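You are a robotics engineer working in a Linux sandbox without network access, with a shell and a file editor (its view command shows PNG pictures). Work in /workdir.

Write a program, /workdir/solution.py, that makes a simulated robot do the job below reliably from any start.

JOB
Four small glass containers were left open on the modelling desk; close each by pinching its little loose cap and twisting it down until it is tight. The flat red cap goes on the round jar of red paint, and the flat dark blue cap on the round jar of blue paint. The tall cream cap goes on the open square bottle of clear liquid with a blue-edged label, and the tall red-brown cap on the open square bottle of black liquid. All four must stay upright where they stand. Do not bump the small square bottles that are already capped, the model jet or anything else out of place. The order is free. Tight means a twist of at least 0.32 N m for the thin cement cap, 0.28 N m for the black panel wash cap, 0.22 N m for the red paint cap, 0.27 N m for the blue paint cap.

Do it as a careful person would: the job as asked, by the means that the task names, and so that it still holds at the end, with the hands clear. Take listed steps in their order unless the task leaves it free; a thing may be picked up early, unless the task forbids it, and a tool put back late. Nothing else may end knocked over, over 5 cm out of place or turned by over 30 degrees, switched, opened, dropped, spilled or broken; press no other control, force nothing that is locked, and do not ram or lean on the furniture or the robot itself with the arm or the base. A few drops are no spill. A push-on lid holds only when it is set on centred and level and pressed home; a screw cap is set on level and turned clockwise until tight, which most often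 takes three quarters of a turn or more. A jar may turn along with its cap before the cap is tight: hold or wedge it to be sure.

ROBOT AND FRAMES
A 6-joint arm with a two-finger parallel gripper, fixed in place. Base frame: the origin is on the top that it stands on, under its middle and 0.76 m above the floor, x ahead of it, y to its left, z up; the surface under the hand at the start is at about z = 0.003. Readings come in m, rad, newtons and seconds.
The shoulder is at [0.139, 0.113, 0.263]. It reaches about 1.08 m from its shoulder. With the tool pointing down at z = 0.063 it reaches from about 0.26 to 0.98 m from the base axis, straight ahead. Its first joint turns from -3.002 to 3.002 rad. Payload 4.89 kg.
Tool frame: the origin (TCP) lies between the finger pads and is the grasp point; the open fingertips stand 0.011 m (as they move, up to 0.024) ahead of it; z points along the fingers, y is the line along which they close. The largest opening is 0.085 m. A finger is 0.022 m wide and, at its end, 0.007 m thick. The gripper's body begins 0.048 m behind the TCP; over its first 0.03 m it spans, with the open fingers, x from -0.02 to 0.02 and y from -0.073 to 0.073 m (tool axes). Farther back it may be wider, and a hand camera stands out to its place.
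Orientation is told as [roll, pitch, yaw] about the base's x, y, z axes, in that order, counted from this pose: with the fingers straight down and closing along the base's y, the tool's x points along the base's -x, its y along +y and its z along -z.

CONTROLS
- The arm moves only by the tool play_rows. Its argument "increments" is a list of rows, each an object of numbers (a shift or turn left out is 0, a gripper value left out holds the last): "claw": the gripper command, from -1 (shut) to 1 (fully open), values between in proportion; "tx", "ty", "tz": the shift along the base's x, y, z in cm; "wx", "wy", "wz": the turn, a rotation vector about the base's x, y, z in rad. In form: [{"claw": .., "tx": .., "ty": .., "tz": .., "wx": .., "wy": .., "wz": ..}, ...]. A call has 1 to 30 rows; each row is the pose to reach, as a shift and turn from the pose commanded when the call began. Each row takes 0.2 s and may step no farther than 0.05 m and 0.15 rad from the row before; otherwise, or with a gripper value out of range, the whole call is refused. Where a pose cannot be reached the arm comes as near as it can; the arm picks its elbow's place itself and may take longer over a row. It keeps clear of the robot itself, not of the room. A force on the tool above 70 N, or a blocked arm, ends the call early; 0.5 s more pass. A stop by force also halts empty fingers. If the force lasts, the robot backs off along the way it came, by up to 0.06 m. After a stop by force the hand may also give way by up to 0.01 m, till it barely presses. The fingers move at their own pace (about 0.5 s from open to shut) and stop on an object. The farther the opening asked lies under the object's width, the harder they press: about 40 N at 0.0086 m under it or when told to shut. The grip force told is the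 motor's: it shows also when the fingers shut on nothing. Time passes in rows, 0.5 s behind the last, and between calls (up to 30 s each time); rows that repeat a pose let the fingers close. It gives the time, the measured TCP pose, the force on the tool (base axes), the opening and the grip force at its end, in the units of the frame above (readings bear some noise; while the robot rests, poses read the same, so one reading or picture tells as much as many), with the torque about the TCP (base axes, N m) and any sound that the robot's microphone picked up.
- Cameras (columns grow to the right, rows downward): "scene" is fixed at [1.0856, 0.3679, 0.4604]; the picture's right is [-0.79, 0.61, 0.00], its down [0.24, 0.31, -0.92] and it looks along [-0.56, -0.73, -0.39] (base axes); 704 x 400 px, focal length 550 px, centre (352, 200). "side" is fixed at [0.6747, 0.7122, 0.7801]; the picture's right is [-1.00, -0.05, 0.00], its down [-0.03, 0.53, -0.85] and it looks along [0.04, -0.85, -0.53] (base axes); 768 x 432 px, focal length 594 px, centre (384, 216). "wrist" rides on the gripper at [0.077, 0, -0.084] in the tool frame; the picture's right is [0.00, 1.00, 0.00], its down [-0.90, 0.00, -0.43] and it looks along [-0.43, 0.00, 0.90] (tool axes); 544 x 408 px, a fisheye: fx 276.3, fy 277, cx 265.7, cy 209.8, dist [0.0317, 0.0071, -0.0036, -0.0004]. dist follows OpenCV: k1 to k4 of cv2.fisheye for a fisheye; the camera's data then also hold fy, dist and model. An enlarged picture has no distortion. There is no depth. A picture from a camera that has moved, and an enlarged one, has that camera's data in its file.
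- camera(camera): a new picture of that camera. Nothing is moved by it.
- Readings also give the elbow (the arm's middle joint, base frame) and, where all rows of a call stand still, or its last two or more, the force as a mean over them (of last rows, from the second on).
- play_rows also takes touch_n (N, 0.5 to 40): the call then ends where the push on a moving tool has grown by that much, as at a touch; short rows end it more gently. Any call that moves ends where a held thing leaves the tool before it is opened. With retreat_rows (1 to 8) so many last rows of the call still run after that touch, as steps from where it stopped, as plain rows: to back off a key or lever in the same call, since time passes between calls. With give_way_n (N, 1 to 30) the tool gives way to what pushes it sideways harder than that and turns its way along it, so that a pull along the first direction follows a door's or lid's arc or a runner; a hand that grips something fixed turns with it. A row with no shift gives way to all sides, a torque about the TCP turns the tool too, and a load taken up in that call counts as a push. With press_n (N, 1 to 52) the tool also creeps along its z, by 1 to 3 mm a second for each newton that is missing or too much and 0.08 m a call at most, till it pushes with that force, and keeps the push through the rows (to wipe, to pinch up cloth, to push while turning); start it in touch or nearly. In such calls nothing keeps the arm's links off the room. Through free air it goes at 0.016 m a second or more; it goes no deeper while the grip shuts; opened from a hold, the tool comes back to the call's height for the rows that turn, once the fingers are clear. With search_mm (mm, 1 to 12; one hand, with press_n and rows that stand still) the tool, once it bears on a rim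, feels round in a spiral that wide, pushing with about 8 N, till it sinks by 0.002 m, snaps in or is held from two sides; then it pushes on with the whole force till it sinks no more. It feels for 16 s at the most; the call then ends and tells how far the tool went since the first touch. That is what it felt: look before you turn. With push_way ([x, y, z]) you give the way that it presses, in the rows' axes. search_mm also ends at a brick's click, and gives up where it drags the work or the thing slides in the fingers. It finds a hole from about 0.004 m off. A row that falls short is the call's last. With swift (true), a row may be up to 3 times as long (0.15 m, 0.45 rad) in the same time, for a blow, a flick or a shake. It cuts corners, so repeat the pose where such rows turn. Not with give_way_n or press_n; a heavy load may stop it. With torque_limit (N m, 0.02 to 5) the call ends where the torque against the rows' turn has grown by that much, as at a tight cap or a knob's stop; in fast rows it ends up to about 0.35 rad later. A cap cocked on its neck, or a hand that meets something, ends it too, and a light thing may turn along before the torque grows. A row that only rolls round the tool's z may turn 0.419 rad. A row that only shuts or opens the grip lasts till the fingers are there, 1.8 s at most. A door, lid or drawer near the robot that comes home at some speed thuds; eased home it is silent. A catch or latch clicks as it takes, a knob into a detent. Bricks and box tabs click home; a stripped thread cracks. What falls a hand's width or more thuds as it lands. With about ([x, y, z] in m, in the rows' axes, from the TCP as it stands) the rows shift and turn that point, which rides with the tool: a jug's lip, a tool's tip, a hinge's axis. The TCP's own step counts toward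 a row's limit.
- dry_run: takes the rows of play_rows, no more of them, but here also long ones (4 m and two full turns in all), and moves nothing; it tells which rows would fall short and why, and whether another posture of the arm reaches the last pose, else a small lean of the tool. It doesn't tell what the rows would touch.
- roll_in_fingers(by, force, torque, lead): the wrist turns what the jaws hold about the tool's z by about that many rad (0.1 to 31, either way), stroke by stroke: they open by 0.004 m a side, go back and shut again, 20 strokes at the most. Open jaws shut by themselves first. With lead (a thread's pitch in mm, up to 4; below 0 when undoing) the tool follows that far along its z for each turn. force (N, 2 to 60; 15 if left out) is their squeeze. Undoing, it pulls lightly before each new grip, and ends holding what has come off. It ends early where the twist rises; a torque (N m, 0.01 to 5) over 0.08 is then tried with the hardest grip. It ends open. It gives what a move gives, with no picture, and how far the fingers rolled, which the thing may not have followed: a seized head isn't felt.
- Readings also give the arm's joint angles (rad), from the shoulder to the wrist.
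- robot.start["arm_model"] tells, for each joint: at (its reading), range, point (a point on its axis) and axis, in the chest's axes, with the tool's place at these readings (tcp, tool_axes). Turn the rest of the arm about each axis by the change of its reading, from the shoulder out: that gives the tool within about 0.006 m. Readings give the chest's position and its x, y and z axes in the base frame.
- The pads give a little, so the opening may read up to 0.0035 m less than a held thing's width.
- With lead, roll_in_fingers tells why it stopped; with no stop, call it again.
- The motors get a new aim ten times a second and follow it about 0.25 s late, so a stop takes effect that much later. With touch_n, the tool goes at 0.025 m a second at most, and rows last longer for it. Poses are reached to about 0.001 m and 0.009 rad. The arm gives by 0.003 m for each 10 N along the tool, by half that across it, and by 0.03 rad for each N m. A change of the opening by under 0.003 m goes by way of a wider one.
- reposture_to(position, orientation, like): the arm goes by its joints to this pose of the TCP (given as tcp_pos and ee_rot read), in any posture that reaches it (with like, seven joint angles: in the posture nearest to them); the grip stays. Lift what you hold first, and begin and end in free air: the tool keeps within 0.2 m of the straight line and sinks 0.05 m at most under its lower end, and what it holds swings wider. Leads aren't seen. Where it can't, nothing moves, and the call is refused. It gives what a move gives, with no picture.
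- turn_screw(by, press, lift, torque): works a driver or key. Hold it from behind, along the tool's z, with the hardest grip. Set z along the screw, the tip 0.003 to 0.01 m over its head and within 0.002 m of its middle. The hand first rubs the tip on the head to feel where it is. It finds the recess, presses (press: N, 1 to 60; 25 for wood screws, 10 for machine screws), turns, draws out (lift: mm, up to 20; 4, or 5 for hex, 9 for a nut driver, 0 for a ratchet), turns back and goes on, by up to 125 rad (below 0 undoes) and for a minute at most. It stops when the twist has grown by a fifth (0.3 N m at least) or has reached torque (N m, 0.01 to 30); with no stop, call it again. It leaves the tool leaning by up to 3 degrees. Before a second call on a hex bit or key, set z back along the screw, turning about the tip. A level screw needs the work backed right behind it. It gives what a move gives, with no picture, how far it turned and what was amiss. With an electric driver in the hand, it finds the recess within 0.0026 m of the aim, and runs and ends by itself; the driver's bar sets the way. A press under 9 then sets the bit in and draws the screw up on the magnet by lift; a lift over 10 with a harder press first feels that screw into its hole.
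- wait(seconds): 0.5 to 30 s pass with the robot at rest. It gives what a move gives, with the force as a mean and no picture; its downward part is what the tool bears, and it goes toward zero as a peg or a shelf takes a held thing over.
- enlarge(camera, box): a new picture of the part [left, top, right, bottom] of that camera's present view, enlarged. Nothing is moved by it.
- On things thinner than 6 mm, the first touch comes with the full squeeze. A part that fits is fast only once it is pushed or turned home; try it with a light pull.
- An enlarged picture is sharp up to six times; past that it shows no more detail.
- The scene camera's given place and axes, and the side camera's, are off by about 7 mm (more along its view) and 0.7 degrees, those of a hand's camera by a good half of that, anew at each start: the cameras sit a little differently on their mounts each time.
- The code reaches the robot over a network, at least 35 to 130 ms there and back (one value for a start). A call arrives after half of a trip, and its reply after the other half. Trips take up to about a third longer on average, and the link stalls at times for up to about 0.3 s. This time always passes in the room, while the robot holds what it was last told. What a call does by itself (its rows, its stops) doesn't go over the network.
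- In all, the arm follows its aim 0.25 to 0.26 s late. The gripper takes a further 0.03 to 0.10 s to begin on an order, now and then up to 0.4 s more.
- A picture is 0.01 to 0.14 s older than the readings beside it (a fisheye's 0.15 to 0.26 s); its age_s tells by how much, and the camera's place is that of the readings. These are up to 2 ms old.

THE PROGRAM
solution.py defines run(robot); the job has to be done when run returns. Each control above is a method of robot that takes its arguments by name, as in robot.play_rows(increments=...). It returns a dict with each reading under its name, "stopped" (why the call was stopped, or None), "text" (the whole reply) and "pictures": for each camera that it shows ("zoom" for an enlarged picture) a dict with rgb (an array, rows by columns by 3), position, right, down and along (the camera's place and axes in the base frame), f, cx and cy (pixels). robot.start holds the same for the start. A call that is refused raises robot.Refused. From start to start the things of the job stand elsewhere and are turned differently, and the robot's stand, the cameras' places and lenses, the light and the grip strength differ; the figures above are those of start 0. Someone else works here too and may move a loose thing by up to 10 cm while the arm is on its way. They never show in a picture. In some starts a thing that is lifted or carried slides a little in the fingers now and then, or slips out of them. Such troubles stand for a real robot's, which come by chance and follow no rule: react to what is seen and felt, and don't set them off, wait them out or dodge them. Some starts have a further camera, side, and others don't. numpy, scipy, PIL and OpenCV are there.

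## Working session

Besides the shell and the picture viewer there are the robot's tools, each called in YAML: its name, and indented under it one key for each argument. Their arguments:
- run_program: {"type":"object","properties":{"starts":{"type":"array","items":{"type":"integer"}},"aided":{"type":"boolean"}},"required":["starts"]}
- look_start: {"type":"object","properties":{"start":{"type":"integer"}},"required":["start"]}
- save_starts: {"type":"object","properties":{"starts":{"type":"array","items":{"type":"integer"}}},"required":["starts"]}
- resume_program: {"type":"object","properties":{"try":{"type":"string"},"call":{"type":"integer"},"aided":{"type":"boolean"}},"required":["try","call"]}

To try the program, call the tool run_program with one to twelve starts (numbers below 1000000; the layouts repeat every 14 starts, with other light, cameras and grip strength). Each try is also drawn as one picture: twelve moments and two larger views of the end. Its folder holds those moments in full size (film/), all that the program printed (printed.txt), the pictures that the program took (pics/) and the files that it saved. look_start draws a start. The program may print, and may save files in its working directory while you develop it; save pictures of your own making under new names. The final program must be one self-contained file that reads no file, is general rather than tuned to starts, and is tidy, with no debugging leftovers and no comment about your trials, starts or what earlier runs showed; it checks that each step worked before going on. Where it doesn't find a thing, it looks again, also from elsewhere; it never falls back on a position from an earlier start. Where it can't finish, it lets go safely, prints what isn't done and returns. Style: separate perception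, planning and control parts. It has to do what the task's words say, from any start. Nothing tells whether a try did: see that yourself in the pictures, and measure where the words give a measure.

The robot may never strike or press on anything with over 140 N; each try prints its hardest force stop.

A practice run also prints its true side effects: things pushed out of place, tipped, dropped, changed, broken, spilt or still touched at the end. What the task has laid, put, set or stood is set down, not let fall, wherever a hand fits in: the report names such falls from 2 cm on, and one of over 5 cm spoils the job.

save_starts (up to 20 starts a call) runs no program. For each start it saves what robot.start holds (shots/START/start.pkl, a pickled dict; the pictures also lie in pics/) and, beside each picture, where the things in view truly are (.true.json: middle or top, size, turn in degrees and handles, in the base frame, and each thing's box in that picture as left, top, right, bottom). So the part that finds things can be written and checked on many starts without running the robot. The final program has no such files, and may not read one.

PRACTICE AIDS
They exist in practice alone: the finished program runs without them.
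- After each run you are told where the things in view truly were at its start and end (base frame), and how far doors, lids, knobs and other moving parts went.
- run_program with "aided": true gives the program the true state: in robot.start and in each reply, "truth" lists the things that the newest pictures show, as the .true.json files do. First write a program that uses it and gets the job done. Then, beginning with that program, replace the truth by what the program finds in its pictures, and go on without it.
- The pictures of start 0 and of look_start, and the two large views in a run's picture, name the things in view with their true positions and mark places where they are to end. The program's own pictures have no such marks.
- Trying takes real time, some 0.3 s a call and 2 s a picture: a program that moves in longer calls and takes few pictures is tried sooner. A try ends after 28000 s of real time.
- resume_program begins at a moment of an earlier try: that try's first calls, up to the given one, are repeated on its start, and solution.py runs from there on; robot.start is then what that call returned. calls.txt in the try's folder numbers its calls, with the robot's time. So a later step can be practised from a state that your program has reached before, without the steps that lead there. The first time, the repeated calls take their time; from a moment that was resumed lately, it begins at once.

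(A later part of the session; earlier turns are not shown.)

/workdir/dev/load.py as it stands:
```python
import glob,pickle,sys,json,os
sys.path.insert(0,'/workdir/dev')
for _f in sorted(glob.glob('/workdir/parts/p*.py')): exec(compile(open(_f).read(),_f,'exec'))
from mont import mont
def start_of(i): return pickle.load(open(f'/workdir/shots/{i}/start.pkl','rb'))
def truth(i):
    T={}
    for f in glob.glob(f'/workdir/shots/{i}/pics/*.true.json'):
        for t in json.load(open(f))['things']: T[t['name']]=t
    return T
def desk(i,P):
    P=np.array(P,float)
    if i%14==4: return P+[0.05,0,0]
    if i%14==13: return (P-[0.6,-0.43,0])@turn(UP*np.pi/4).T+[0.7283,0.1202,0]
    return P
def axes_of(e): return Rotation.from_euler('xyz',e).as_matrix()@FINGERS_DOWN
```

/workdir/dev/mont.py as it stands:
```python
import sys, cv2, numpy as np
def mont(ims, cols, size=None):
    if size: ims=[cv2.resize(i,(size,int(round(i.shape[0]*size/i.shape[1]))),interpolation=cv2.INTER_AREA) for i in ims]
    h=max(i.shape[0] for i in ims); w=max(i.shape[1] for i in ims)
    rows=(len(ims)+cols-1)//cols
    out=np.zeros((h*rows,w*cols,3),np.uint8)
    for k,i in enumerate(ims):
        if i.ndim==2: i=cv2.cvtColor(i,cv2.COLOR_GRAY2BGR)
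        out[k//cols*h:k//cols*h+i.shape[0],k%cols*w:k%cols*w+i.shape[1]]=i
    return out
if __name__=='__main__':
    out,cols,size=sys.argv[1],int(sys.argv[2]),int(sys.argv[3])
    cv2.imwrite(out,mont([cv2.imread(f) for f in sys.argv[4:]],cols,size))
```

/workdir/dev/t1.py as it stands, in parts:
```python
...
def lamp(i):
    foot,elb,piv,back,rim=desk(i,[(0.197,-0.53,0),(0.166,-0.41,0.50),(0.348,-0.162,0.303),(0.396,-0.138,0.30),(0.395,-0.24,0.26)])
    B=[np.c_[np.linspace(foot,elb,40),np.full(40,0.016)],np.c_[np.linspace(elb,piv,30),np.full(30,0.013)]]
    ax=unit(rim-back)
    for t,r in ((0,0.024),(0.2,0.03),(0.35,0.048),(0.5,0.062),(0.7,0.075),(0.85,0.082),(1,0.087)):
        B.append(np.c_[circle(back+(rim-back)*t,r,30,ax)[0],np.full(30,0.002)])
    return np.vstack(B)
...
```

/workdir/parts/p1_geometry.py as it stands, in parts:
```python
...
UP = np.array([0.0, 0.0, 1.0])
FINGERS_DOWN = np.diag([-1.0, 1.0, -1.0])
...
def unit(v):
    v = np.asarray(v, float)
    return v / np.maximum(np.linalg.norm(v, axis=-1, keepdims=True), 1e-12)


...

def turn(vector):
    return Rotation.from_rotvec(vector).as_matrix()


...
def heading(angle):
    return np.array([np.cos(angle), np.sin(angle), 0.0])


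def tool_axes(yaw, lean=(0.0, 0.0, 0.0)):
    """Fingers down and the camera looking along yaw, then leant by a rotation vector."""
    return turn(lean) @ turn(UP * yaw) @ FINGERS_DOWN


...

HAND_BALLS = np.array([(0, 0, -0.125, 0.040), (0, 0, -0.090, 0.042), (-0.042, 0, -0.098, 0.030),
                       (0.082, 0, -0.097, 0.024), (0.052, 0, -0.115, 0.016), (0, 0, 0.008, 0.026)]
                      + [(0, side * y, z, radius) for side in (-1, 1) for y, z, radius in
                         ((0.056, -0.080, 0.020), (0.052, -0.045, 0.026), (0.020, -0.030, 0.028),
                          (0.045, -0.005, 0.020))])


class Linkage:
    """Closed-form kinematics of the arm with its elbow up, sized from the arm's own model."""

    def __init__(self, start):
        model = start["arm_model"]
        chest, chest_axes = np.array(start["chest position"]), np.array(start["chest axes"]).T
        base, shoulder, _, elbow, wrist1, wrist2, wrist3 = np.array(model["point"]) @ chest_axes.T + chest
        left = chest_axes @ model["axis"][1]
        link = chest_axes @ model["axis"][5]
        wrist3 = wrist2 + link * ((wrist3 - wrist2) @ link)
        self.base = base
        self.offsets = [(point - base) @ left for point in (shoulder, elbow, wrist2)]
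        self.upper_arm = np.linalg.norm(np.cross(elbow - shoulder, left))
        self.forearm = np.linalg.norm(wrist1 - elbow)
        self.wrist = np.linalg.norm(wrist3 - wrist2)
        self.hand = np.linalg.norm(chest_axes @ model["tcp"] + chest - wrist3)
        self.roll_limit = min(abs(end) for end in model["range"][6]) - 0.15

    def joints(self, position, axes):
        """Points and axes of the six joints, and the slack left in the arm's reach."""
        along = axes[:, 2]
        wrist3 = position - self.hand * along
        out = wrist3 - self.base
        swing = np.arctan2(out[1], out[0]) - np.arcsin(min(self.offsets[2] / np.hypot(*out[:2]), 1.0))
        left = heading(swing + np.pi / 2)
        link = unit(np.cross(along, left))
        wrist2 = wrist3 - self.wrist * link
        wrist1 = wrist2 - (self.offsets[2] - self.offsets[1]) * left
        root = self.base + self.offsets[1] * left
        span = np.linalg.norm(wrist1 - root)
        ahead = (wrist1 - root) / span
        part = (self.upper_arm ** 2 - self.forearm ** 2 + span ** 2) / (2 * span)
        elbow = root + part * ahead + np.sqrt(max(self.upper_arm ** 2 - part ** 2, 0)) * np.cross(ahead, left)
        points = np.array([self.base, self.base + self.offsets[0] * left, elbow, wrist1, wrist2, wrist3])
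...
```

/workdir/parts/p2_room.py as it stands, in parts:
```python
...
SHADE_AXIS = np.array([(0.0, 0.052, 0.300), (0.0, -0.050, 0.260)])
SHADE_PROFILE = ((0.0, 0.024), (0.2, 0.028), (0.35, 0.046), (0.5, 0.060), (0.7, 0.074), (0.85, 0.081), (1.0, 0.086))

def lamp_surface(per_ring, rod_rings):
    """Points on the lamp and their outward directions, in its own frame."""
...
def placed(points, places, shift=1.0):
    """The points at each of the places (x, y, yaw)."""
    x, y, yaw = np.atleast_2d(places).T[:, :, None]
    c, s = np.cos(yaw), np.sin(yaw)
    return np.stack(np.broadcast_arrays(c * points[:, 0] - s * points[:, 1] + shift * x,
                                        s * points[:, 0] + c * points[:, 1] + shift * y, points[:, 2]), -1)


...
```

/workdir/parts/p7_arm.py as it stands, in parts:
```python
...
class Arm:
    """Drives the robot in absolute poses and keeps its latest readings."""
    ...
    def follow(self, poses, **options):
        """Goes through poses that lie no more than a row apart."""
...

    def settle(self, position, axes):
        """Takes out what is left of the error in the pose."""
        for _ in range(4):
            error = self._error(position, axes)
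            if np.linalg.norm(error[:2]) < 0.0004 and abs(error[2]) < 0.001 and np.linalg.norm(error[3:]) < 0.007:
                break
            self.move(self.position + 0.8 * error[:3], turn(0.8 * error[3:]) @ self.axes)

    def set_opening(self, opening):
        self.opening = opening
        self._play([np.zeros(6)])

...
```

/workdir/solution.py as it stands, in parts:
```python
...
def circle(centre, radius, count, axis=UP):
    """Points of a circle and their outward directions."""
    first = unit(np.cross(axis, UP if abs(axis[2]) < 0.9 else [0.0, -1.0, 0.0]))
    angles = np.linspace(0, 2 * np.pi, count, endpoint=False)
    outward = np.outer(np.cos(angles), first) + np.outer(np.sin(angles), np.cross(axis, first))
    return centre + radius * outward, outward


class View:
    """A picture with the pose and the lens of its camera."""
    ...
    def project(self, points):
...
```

```bash
cd /workdir
python - <<'E'
s=open('/workdir/parts/p1_geometry.py').read()
i=s.index('HAND_BALLS')
s=s[:i]+'''HAND_BALLS = np.array([(0, 0, -0.125, 0.040), (0, 0, -0.090, 0.042), (-0.042, 0, -0.098, 0.030),
                       (0.082, 0, -0.097, 0.024), (0.052, 0, -0.115, 0.016), (0, 0, 0.010, 0.022)]
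                      + [(0, side * y, z, radius) for side in (-1, 1) for y, z, radius in
                         ((0.052, -0.078, 0.018), (0.040, -0.045, 0.024), (0.018, -0.020, 0.024), (0.020, 0.010, 0.016))])


class Linkage:
    """Closed-form kinematics of the arm with its elbow up, sized from the arm's own model.

    A posture is (x, y, z of the TCP, lean about x, lean about y, angle of the last joint).
    """

    def __init__(self, start):
        model = start["arm_model"]
        chest, chest_axes = np.array(start["chest position"]), np.array(start["chest axes"]).T
        base, shoulder, _, elbow, wrist1, wrist2, wrist3 = np.array(model["point"]) @ chest_axes.T + chest
        left = chest_axes @ model["axis"][1]
        link = chest_axes @ model["axis"][5]
        wrist3 = wrist2 + link * ((wrist3 - wrist2) @ link)
        self.base = base
        self.offsets = [(point - base) @ left for point in (shoulder, elbow, wrist2)]
        self.upper_arm = np.linalg.norm(np.cross(elbow - shoulder, left))
        self.forearm = np.linalg.norm(wrist1 - elbow)
        self.wrist = np.linalg.norm(wrist3 - wrist2)
        self.hand = np.linalg.norm(chest_axes @ model["tcp"] + chest - wrist3)
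        self.roll_limit = min(abs(end) for end in model["range"][6]) - 0.2

    def _joints(self, position, along):
        """Points and axes of the six joints, and the slack left in the arm's reach."""
        wrist3 = position - self.hand * along
        out = wrist3 - self.base
        aside = np.arcsin(np.minimum(self.offsets[2] / np.hypot(out[..., 0], out[..., 1]), 1.0))
        left = heading(np.arctan2(out[..., 1], out[..., 0]) - aside + np.pi / 2)
        link = unit(np.cross(along, left))
        wrist2 = wrist3 - self.wrist * link
        wrist1 = wrist2 - (self.offsets[2] - self.offsets[1]) * left
        root = self.base + self.offsets[1] * left
        span = np.linalg.norm(wrist1 - root, axis=-1, keepdims=True)
        ahead = (wrist1 - root) / span
        part = (self.upper_arm ** 2 - self.forearm ** 2 + span ** 2) / (2 * span)
        elbow = root + part * ahead + np.sqrt(np.maximum(self.upper_arm ** 2 - part ** 2, 0)) * np.cross(ahead, left)
        slack = np.minimum(self.upper_arm + self.forearm - span, span - 0.12)[..., 0]
        return (self.base, self.base + self.offsets[0] * left, elbow, wrist1, wrist2, wrist3), \\
               (UP, left, left, left, link, along), slack

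    def _roll(self, position, axes):
        left = self._joints(position, axes[..., 2])[1][1]
        return np.arctan2(dot(np.cross(left, axes[..., 1]), axes[..., 2]), dot(left, axes[..., 1]))

    def posture(self, position, axes):
        tilt = np.cross(-UP, axes[..., 2])
        lean = unit(tilt) * np.arctan2(np.linalg.norm(tilt, axis=-1), -axes[..., 2, 2])[..., None]
        return np.concatenate([position, lean[..., :2], self._roll(position, axes)[..., None]], -1)

    def pose(self, posture):
        position, axes = posture[..., :3], turn(posture[..., 3:] * [1, 1, 0]) @ FINGERS_DOWN
        return position, axes @ turn((posture[..., 5] - self._roll(position, axes))[..., None] * UP)

    def balls(self, position, axes):
        """Centres and radii of balls that cover the arm and the hand, and the slack left in the reach."""
        (_, shoulder, elbow, wrist1, wrist2, wrist3), (_, left, _, _, link, along), slack = \\
            self._joints(position, axes[..., 2])
        outer_elbow = elbow + (self.offsets[0] - self.offsets[1]) * left
        forearm = elbow + 0.09 * unit(wrist1 - elbow)
        tubes = ((shoulder, outer_elbow, 0.059, 0.059, 9), (outer_elbow + 0.015 * left, elbow, 0.060, 0.060, 6),
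                 (elbow, forearm, 0.060, 0.042, 4), (forearm, wrist1, 0.041, 0.041, 12),
                 (wrist1 - 0.036 * left, wrist2, 0.041, 0.042, 7), (wrist2 - 0.020 * link, wrist3, 0.043, 0.043, 4),
                 (wrist3 - 0.020 * along, wrist3 + 0.085 * along, 0.043, 0.043, 4))
        centres = [np.linspace(a, b, count, axis=-2) for a, b, _, _, count in tubes]
        radii = [np.linspace(first, last, count) for _, _, first, last, count in tubes]
        hand = position[..., None, :] + HAND_BALLS[:, :3] @ np.swapaxes(axes, -1, -2)
        return np.concatenate(centres + [hand], -2), np.concatenate(radii + [HAND_BALLS[:, 3]]), slack

    def jacobian(self, position, axes):
        points, joint_axes, _ = self._joints(position, axes[:, 2])
        return np.vstack([np.cross(joint_axes, position - np.array(points)).T, np.transpose(joint_axes)])
'''
s=s.replace('''def turn(vector):
    return Rotation.from_rotvec(vector).as_matrix()''','''def dot(a, b):
    return (a * b).sum(-1)


def turn(vector):
    vector = np.asarray(vector, float)
    return Rotation.from_rotvec(vector.reshape(-1, 3)).as_matrix().reshape(vector.shape + (3,))''')
s=s.replace('''    return np.array([np.cos(angle), np.sin(angle), 0.0])''','''    return np.stack([np.cos(angle), np.sin(angle), np.zeros_like(angle)], -1)''')
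s=s.replace('''def tool_axes(yaw, lean=(0.0, 0.0, 0.0)):
    """Fingers down and the camera looking along yaw, then leant by a rotation vector."""
    return turn(lean) @ turn(UP * yaw) @ FINGERS_DOWN''','''def tool_axes(yaw, pitch=0.0, bank=0.0):
    """Fingers down and the camera looking along yaw, leant within the pads' plane (pitch) and across it (bank)."""
    return turn(np.multiply.outer(yaw, UP)) @ FINGERS_DOWN @ turn([bank, 0, 0]) @ turn([0, pitch, 0])''')
open('/workdir/parts/p1_geometry.py','w').write(s)
E
cat > parts/p6_planning.py <<'E'


# ======================================================================================
# Planning: clearance, routes and the poses to look and to work from
# ======================================================================================

WIDE_BERTH = 0.035
POSTURE_SCALE = np.array([1, 1, 1, 0.26, 0.26, 0.08])


class Obstacles:
    """What the arm has to keep clear of: the lamp, the wall and the things on the desk."""

    def __init__(self, linkage, lamp, wall):
        self.linkage = linkage
        self.lamp = cKDTree(placed(lamp_surface(60, 70)[0], lamp)[0])
        self.wall = wall
        self.clutter = None
        self.ceiling_of_clutter = 0.16

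    def of_arm(self, position, axes):
        """The room that the arm and the hand have from the lamp, the wall and the end of the reach."""
        centres, radii, slack = self.linkage.balls(position, axes)
        to_lamp = np.minimum(self.lamp.query(centres, distance_upper_bound=0.13)[0], 0.13)
        to_wall = centres @ self.wall[:3] + self.wall[3]
        return np.minimum((np.minimum(to_lamp, to_wall) - radii).min(-1), 2 * slack)

    def of_posture(self, postures):
        position, axes = self.linkage.pose(postures)
        hand = position[..., None, :] + HAND_BALLS[:, :3] @ np.swapaxes(axes, -1, -2)
        if self.clutter is None:
            to_clutter = hand[..., 2] - self.ceiling_of_clutter
        else:
            to_clutter = np.minimum(self.clutter.query(hand, distance_upper_bound=0.1)[0], hand[..., 2])
        return np.minimum(self.of_arm(position, axes), (to_clutter - HAND_BALLS[:, 3]).min(-1))


def along_route(corners, count):
    """So many postures on each leg between the corners, and the length of each step."""
    legs = np.diff(corners, axis=-2)
    postures = corners[..., :-1, None, :] + np.linspace(0, 1, count + 1)[1:, None] * legs[..., None, :]
    lengths = np.linalg.norm(legs * POSTURE_SCALE, axis=-1) / count
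    return postures.reshape(corners.shape[:-2] + (-1, 6)), np.repeat(lengths, count, axis=-1)


def plan_route(obstacles, start, goal):
    """Corners of a short route that gives everything a wide berth, or None if there is no free one."""
    ends = obstacles.of_posture(np.array([start, goal]))

    def tightest(corners):
        return obstacles.of_posture(along_route(corners, 60)[0]).min()

    def costs(routes):
        postures, lengths = along_route(routes, 14)
        lack = np.maximum(WIDE_BERTH - obstacles.of_posture(postures), 0) / WIDE_BERTH
        return (lengths * (1 + 40 * lack ** 2 + 200 * lack ** 6)).sum(-1)

    route = np.array([start, goal])
    if tightest(route) >= min(WIDE_BERTH, ends.min()) - 0.002:
        return route
    chance = np.random.default_rng(0)
    spread = np.array([0.12, 0.12, 0.06, 0.15, 0.15, 0.6]) * [[0], [0.6], [1], [0.6], [0]]
    routes = start + np.array([0, 0.1, 0.5, 0.9, 1])[None, :, None] * (goal - start)
    for effort in range(3):
        for scale in np.geomspace(1.0, 0.08, 10 + 6 * effort):
            parents = routes[chance.integers(len(routes), size=70 * (effort + 1))]
            changed = chance.random(parents.shape) < max(scale, 0.4)
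            routes = np.concatenate([routes, parents + scale * spread * changed * chance.normal(size=parents.shape)])
            routes[:, 1:-1, 5] = routes[:, 1:-1, 5].clip(-obstacles.linkage.roll_limit, obstacles.linkage.roll_limit)
            routes = routes[np.argsort(costs(routes))[:6]]
        if tightest(routes[0]) >= min(WIDE_BERTH / 2, ends.min()) - 0.003:
            break
    return routes[0] if tightest(routes[0]) >= min(0.004, ends.min() - 0.004) else None
E
python - <<'E'
s=open('/workdir/parts/p2_room.py').read()
s=s.replace("((0.0, 0.024), (0.2, 0.028),","((0.0, 0.027), (0.2, 0.029),")
open('/workdir/parts/p2_room.py','w').write(s)
E
cat >> dev/load.py <<'E'
def true_lamp(i): return np.r_[desk(i,[0.395,-0.19,0])[:2],np.pi/4*(i%14==13)]
def true_wall(i,y=-0.586):
    n=heading(np.pi/2+np.pi/4*(i%14==13)); return np.r_[n,-n@desk(i,[0.5,y,0])]
E
cat > dev/t3.py <<'E'
exec(open('/workdir/dev/load.py').read())
import time
np.set_printoptions(precision=3,suppress=True,linewidth=160)
for i in range(14):
    s=start_of(i); L=Linkage(s); O=Obstacles(L,true_lamp(i),true_wall(i,-0.54)); O.ceiling_of_clutter=0.12
    st=L.posture(np.array(s['tcp_pos']),axes_of(s['ee_rot'])); assert abs(st[5]-s['joint angles'][-1])<0.01
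    p,A=L.pose(st); assert np.abs(A-axes_of(s['ee_rot'])).max()<1e-6
    g=np.r_[desk(i,[0.70,-0.12,0.25]),0,0,st[5]]; t0=time.time(); r=plan_route(O,st,g)
    if r is None: print(i,'NONE'); continue
    c=O.of_posture(along_route(r,10)[0]); print(i,len(r),'%.1fs'%(time.time()-t0),'start',O.of_posture(st).round(3),'min',c.min().round(3),(c[:20]*1000).astype(int))
    if len(r)>2 and i in(3,5,7): print(r)
E
python dev/t3.py
```

```text
0 2 0.0s start 0.049 min 0.062 [62 67 70 70 70 70 70 70 70 70]
1 2 0.0s start 0.016 min 0.049 [49 70 56 53 54 58 70 70 70 70]
2 2 0.0s start 0.07 min 0.07 [70 70 70 70 70 70 70 70 70 70]
3 5 5.7s start 0.02 min 0.024 [24 28 32 36 34 33 33 34 35 38 35 35 35 38 41 44 44 45 48 54]
[[ 0.323 -0.347  0.284  0.     0.    -1.235]
 [ 0.376 -0.379  0.324  0.01   0.044 -1.882]
 [ 0.511 -0.372  0.266 -0.1    0.023 -1.106]
 [ 0.67  -0.217  0.227 -0.151  0.075 -0.796]
 [ 0.7   -0.12   0.25   0.     0.    -1.235]]
4 2 0.0s start 0.07 min 0.07 [70 70 70 70 70 70 70 70 70 70]
5 5 4.0s start -0.001 min 0.016 [15 35 30 33 26 26 36 51 69 70 70 70 70 70 70 70 70 70 64 51]
[[ 0.256 -0.399  0.299  0.     0.    -1.42 ]
 [ 0.58  -0.312  0.328  0.     0.119 -1.179]
 [ 0.625 -0.262  0.204 -0.155  0.012 -1.409]
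 [ 0.662 -0.162  0.24   0.197 -0.205 -1.461]
 [ 0.7   -0.12   0.25   0.     0.    -1.42 ]]
6 2 0.0s start 0.003 min 0.013 [12 22 31 41 50 60 69 70 70 70]
7 2 0.0s start 0.012 min 0.018 [17 21 30 41 55 70 70 70 70 70]
8 2 0.0s start 0.07 min 0.07 [70 70 70 70 70 70 70 70 70 70]
9 2 0.0s start 0.07 min 0.07 [70 70 70 70 70 70 70 70 70 70]
10 2 0.0s start 0.07 min 0.07 [70 70 70 70 70 70 70 70 70 70]
11 2 0.0s start 0.07 min 0.07 [70 70 70 70 70 70 70 70 70 70]
12 2 0.0s start 0.07 min 0.07 [70 70 70 70 70 70 70 70 70 70]
13 5 1.0s start 0.07 min 0.036 [70 70 70 70 70 70 70 70 70 68 61 53 46 41 38 36 36 37 37 41]
```

```bash
cd /workdir && cat >> parts/p6_planning.py <<'E'


def plan_view(obstacles, lens, target, distance, yaw, pitch, berth):
    """The free posture that shows the target to the hand's camera most nearly as asked, or None."""
    yaws = yaw + np.radians(np.arange(-180, 180, 10))
    options = []
    for other_pitch, farther in itertools.product(pitch + np.arange(-0.45, 0.5, 0.15), (0.0, 0.03, 0.06, 0.1)):
        axes = tool_axes(yaws, other_pitch)
        postures = obstacles.linkage.posture(target - axes @ (lens + (distance + farther) * GAZE), axes)
        cost = abs(yaws - yaw) + 3 * abs(other_pitch - pitch) + 15 * farther
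        free = (abs(postures[:, 5]) < obstacles.linkage.roll_limit) & (obstacles.of_posture(postures) >= berth)
        options += zip(cost[free], postures[free])
    return min(options, key=lambda option: option[0])[1] if options else None
E
python - <<'E'
s=open('/workdir/parts/p6_planning.py').read()
s=s.replace("WIDE_BERTH = 0.035\n","WIDE_BERTH = 0.035\nGAZE = unit([-0.18, 0.0, 1.0])\n")
open('/workdir/parts/p6_planning.py','w').write(s)
s=open('/workdir/parts/p7_arm.py').read()
s=s.replace('''    def settle(self''','''    def posture(self):
        return self.linkage.posture(self.position, self.axes)

    def travel(self, route, pace=0.035):
        """Goes along the corners of a route."""
        poses = []
        for a, b in zip(route, route[1:]):
            swing = np.linalg.norm(b[3:5] - a[3:5]) + abs(b[5] - a[5]) + 2.5 * np.linalg.norm(b[:2] - a[:2])
            count = int(max(np.linalg.norm(b[:3] - a[:3]) / pace, swing / 0.13)) + 1
            poses += zip(*self.linkage.pose(np.linspace(a, b, count + 1)[1:]))
        return self.follow(poses)

    def look(self):
        return View(self.robot.camera(camera="wrist")["pictures"]["wrist"], (self.position, self.axes))

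    def settle(self''')
open('/workdir/parts/p7_arm.py','w').write(s)
E
cat > dev/e14.py <<'E'
import pickle
def run(robot):
    a=Arm(robot); L=a.linkage; log=[]; T={t['name']:t for t in robot.start['truth']}
    m=T['work mat']; yaw=np.radians(m['yaw']-180); Rm=turn(UP*yaw); mat=np.array(m['centre'])
    D=lambda P: (np.array(P,float)-[0.679,-0.148,0.004])@Rm.T+mat
    lamp=np.r_[D([0.395,-0.19,0])[:2],yaw]; n=Rm[:,1]
    O=Obstacles(L,lamp,np.r_[n,-n@D([0.5,-0.55,0])]); O.ceiling_of_clutter=0.12
    w=View(robot.start['pictures']['wrist']); lens=a.axes.T@(w.position-a.position)
    log.append(('start',robot.start,None,None))
    def go(g):
        r=plan_route(O,a.posture(),g)
        if r is None: print('no route',g); return False
        s=a.travel(r)
        if s: print('STOP',s,a.position)
        return True
    def shot(tag,target=None,half=0):
        if target is None: rep=robot.camera(camera='wrist'); pic=rep['pictures']['wrist']
        else:
            w.position=a.position+a.axes@lens; w.axes=a.axes@mount
            u=w.project(target); h=277*half/np.linalg.norm(target-w.position)
            rep=robot.enlarge(camera='wrist',box=[int(u[0]-h),max(int(u[1]-h),0),int(u[0]+h),int(u[1]+h)]); pic=rep['pictures']['zoom']
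        for t in rep.get('truth',[]): T[t['name']]=t
        log.append((tag,pic,(a.position,a.axes),a.opening))
    mount=a.axes.T@w.axes
    try:
        a.set_opening(0.02)
        for yw in (np.pi*0.95,np.pi*1.22):
            g=plan_view(O,lens,D([0.36,-0.22,0.24]),0.42,yaw+yw,-0.9,0.05); print('lamp view',g)
            if g is not None and go(g): shot('lamp')
        O.ceiling_of_clutter=0.15; k=0
        for row,v in enumerate((-0.06,0.08,0.21,0.34)):
            for u in (-0.21,-0.07,0.07,0.21)[::1-2*(row%2)]:
                g=plan_view(O,lens,mat+Rm@[u,-v,0],0.33,yaw+(np.pi,np.pi/2,0,-np.pi/2)[row]+0.3*(k%2*2-1),(0.25,-0.1)[k%2],0.03); k+=1
                if g is not None and go(g): shot('survey')
                else: print('skipped',u,v)
        O.wall=np.r_[n,-n@D([0.5,-0.586,0])]; O.ceiling_of_clutter=0.09
        tall=[np.c_[circle(D([x,y,z]),r,20)[0]] for x,y,z,r in ((0.978,-0.432,0.178,0.03),(0.85,-0.526,0.115,0.02),(0.902,-0.526,0.115,0.02),(0.974,-0.528,0.13,0.04),(1.0,-0.34,0.12,0.06),(0.56,-0.24,0.125,0.06),(0.70,-0.16,0.1,0.06),(0.70,-0.3,0.075,0.06),(0.8,-0.1,0.09,0.04),(1.03,-0.26,0.13,0.03))]
        O.clutter=cKDTree(np.vstack(tall))
        for name in ('red paint cap','black panel wash cap','blue paint cap','blue paint jar','thin cement','black panel wash','red paint jar','thin cement cap'):
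            if name not in T: print('unseen',name); continue
            c=np.array(T[name]['centre']); c[2]=T[name]['foot_top_z'][1]-0.005
            for yw in (-2.1,0,2.1):
                g=plan_view(O,lens,c,0.18,yaw+np.pi/2+yw,0.0,0.02)
                if g is not None and go(g): shot('fish '+name); shot('zoom '+name,c,0.042)
                else: print('no view',name,yw)
        go(np.r_[D([0.7,-0.1,0.25]),0,0,0]); robot.camera(camera='scene'); robot.camera(camera='side')
    finally:
        pickle.dump((log,T),open('data.pkl','wb'))
E
cat parts/p0* parts/p1* parts/p2* parts/p6* parts/p7* dev/e14.py > solution.py; python - <<'E'
exec(open('/workdir/dev/load.py').read())
for i in range(14): print(i,'work mat' in truth(i),end='; ')
A=tool_axes(0.0,-0.9); print(A@GAZE, tool_axes(0.0,0.25)@GAZE)
E
```

```text
0 True; 1 False; 2 True; 3 False; 4 False; 5 False; 6 True; 7 False; 8 False; 9 True; 10 True; 11 True; 12 True; 13 False; [ 0.88105735  0.         -0.47300945] [-0.07184511  0.         -0.9974158 ]
```

```bash
cd /workdir && python - <<'E'
s=open('dev/e14.py').read()
s=s.replace("""    m=T['work mat']; yaw=np.radians(m['yaw']-180); Rm=turn(UP*yaw); mat=np.array(m['centre'])
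""","""    yaw=np.pi/4*(a.position[0]<0.15); Rm=turn(UP*yaw); mat=np.array([0.679,-0.148,0.004])
    if yaw: mat=(mat-[0.6,-0.43,0])@Rm.T+[0.7283,0.1202,0]
    if np.linalg.norm(a.position[:2]-[0.5458,0.1539])<0.01: mat[0]+=0.05
""")
open('dev/e14.py','w').write(s)
E
cat parts/p0* parts/p1* parts/p2* parts/p6* parts/p7* dev/e14.py > solution.py
```

```text
(no output)
```

run_program:
  starts: [5]
  aided: true

```text
start 5: the program crashed; ended at 26 s after 10 calls; force stops 0; side effects: none; picture: runs/016_start5/film.png
truly, at the start (base frame, m): black panel wash middle [0.523, -0.403, 0.028], turned 1.0 degrees; thin cement middle [0.83, -0.393, 0.028], turned -163.0 degrees; red paint jar middle [0.733, -0.351, 0.024], turned 38.0 degrees; blue paint jar middle [0.89, -0.33, 0.024], turned 180.0 degrees; grey panel wash middle [0.6, -0.43, 0.028], turned -150.0 degrees; desk lamp arm middle [0.204, -0.402, 0.309], turned to 0.0 degrees (shut 0.0, open 75.0); desk lamp shade middle [0.395, -0.19, 0.283], turned to 0.0 degrees (shut 0.0, open 45.0); paint dish middle [0.3, -0.43, 0.013], turned 180.0 degrees; parts tray middle [0.245, -0.33, 0.012], turned 180.0 degrees; desk lamp plug middle [0.04, -0.574, 0.155], turned 180.0 degrees; pipette middle [0.444, -0.444, 0.039], turned 135.0 degrees; pipette middle [0.448, -0.461, 0.036], turned -90.0 degrees; pipette middle [0.444, -0.457, 0.026], turned -93.0 degrees; pipette middle [0.442, -0.487, 0.029], turned -97.0 degrees; pipette middle [0.453, -0.482, 0.033], turned -89.0 degrees; pipette middle [0.441, -0.478, 0.024], turned -93.0 degrees
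truly, at the end (base frame, m): black panel wash middle [0.523, -0.403, 0.028], turned 1.0 degrees; thin cement middle [0.83, -0.393, 0.028], turned -163.0 degrees; red paint jar middle [0.733, -0.351, 0.024], turned 38.0 degrees; blue paint jar middle [0.89, -0.33, 0.024], turned 180.0 degrees; grey panel wash middle [0.6, -0.43, 0.028], turned -150.0 degrees; desk lamp shade middle [0.395, -0.19, 0.283], turned to 0.0 degrees (shut 0.0, open 45.0); port wing middle [0.567, -0.087, 0.072], turned -138.0 degrees; port wing spar middle [0.603, -0.114, 0.072], turned to 0.0 degrees (shut 48.0, open 0.0); port tailplane middle [0.519, -0.177, 0.061], turned to 0.0 degrees (shut 0.0, open 16.0); masking marker middle [0.343, -0.073, 0.009], turned -180.0 degrees; lid middle [0.293, -0.093, 0.009], turned 179.0 degrees; port wheel middle [0.613, -0.144, 0.035], turned -150.0 degrees; cockpit canopy middle [0.64, -0.045, 0.012], turned 172.0 degrees; model jet middle [0.686, -0.16, 0.075], turned -150.0 degrees; sanding block middle [0.315, -0.225, 0.011], turned -90.0 degrees; starboard tailplane middle [0.589, -0.296, 0.061], turned to 0.0 degrees (shut 0.0, open 16.0)
truly, parts that move: desk lamp arm turns from 0 (shut) to 75 (open) degrees: 0 at the start, 0 to 0 on the way, 0 at the end; desk lamp shade turns from 0 (shut) to 45 (open) degrees: 0 at the start, 0 to 0 on the way, 0 at the end; starboard tailplane turns from 0 (shut) to 16 (open) degrees: 0 at the start, 0 to 0 on the way, 0 at the end; port tailplane turns from 0 (shut) to 16 (open) degrees: 0 at the start, 0 to 0 on the way, 0 at the end; turntable plate turns from 0 (shut) to 360 (open) degrees: -0 at the start, -0 to -0 on the way, -0 at the end; port wing spar turns from 48 (shut) to 0 (open) degrees: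 0 at the start, 0 to 0 on the way, 0 at the end
lamp view [ 0.61171694 -0.17102208  0.44540615 -0.1717281   0.88346447  2.77563747]
lamp view [ 0.55755785 -0.05650337  0.44540615 -0.57368159  0.69346192  2.57200022]
Traceback (most recent call last):
  File "solution.py", line 595, in run
    if g is not None and go(g): shot('survey')
                         ~~^^^
  File "solution.py", line 574, in go
    s=a.travel(r)
  File "solution.py", line 510, in travel
    return self.follow(poses)
           ~~~~~~~~~~~^^^^^^^
  File "solution.py", line 488, in follow
    stopped = self._play([self._error(*poses[k]) for k in part], **options)
  File "solution.py", line 476, in _play
    return self._read(self.robot.play_rows(increments=rows, **options))
                      ~~~~~~~~~~~~~~~~~~~~^^^^^^^^^^^^^^^^^^^^^^^^^^^^
Refused: row 8 steps farther than a row can; nothing moved
```

```bash
ls -la /workdir/runs/016_start5
```

```text
total 5112
drwxr-xr-x  4 agent agent    4096 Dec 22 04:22 .
drwxr-xr-x 20 agent agent    4096 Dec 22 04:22 ..
-rw-r--r--  1 agent agent     163 Jan  1  1970 calls.txt
-rw-r--r--  1 agent agent 3847456 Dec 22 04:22 data.pkl
drwxr-xr-x  2 agent agent    4096 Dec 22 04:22 film
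-rw-r--r--  1 agent agent 1326601 Jan  1  1970 film.png
drwxr-xr-x  2 agent agent    4096 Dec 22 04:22 pics
-rw-r--r--  1 agent agent    1249 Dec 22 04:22 printed.txt
-rw-r--r--  1 agent agent   30098 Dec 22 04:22 solution.py
```

```bash
cd /workdir && ls -la . parts dev runs
```

```text
.:
total 72
drwxr-xr-x  9 agent agent  4096 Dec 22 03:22 .
drwxr-xr-x 22 root  root   4096 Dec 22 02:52 ..
drwxr-xr-x  2 agent agent  4096 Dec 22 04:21 dev
drwxr-xr-x  2 agent agent  4096 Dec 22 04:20 parts
drwxr-xr-x  2 agent agent  4096 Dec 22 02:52 pics
drwxr-xr-x 20 agent agent  4096 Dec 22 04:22 runs
drwxr-xr-x 16 agent agent  4096 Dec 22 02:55 shots
-rw-r--r--  1 agent agent 30098 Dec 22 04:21 solution.py
drwxr-xr-x  3 agent agent  4096 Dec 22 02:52 start0
drwxr-xr-x  2 agent agent  4096 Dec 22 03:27 tmp

dev:
total 108
drwxr-xr-x 2 agent agent 4096 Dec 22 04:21 .
drwxr-xr-x 9 agent agent 4096 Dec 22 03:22 ..
-rw-r--r-- 1 agent agent  721 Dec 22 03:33 aid.py
-rw-r--r-- 1 agent agent 1522 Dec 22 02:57 e1.py
-rw-r--r-- 1 agent agent 2013 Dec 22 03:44 e10.py
-rw-r--r-- 1 agent agent 2113 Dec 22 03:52 e11.py
-rw-r--r-- 1 agent agent 1322 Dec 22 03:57 e12.py
-rw-r--r-- 1 agent agent 1348 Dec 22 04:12 e13.py
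-rw-r--r-- 1 agent agent 3175 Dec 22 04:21 e14.py
-rw-r--r-- 1 agent agent 1863 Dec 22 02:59 e2.py
-rw-r--r-- 1 agent agent  728 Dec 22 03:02 e3.py
-rw-r--r-- 1 agent agent  991 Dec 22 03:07 e4.py
-rw-r--r-- 1 agent agent  946 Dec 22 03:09 e5.py
-rw-r--r-- 1 agent agent 1427 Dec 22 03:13 e6.py
-rw-r--r-- 1 agent agent 1122 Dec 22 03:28 e7.py
-rw-r--r-- 1 agent agent 1098 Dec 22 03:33 e8.py
-rw-r--r-- 1 agent agent 1140 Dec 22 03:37 e9.py
-rw-r--r-- 1 agent agent  916 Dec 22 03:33 flexfit.py
-rw-r--r-- 1 agent agent 1764 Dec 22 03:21 handcheck.py
-rw-r--r-- 1 agent agent 3199 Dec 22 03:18 lampfit.py
-rw-r--r-- 1 agent agent 3207 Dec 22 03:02 lib0.py
-rw-r--r-- 1 agent agent  853 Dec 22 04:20 load.py
-rw-r--r-- 1 agent agent  671 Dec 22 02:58 mont.py
-rw-r--r-- 1 agent agent  282 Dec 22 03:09 show.sh
-rw-r--r-- 1 agent agent 1711 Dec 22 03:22 t1.py
-rw-r--r-- 1 agent agent  605 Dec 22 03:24 t2.py
-rw-r--r-- 1 agent agent  758 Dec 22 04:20 t3.py

parts:
total 48
drwxr-xr-x 2 agent agent  4096 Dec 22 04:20 .
drwxr-xr-x 9 agent agent  4096 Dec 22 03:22 ..
-rw-r--r-- 1 agent agent   324 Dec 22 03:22 p0_head.py
-rw-r--r-- 1 agent agent 11228 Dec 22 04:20 p1_geometry.py
-rw-r--r-- 1 agent agent  5607 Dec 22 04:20 p2_room.py
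-rw-r--r-- 1 agent agent  4477 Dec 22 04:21 p6_planning.py
-rw-r--r-- 1 agent agent  5287 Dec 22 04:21 p7_arm.py

runs:
total 80
drwxr-xr-x 20 agent agent 4096 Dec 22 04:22 .
drwxr-xr-x  9 agent agent 4096 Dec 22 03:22 ..
drwxr-xr-x  4 agent agent 4096 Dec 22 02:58 002_start2
drwxr-xr-x  4 agent agent 4096 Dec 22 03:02 003_start2
drwxr-xr-x  4 agent agent 4096 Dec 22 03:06 004_start2
drwxr-xr-x  4 agent agent 4096 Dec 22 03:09 005_start2
drwxr-xr-x  4 agent agent 4096 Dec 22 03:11 006_start2
drwxr-xr-x  4 agent agent 4096 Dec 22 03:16 007_start2
drwxr-xr-x  4 agent agent 4096 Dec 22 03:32 008_start2
drwxr-xr-x  4 agent agent 4096 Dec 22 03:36 009_start2
drwxr-xr-x  4 agent agent 4096 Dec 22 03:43 010_start2
drwxr-xr-x  4 agent agent 4096 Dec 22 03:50 011_start2
drwxr-xr-x  4 agent agent 4096 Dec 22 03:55 012_start2
drwxr-xr-x  4 agent agent 4096 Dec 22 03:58 013_start10
drwxr-xr-x  4 agent agent 4096 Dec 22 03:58 013_start12
drwxr-xr-x  4 agent agent 4096 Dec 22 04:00 013_start2
drwxr-xr-x  4 agent agent 4096 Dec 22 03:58 013_start8
drwxr-xr-x  4 agent agent 4096 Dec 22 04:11 014_start2
drwxr-xr-x  4 agent agent 4096 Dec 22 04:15 015_start2
drwxr-xr-x  4 agent agent 4096 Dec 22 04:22 016_start5
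```

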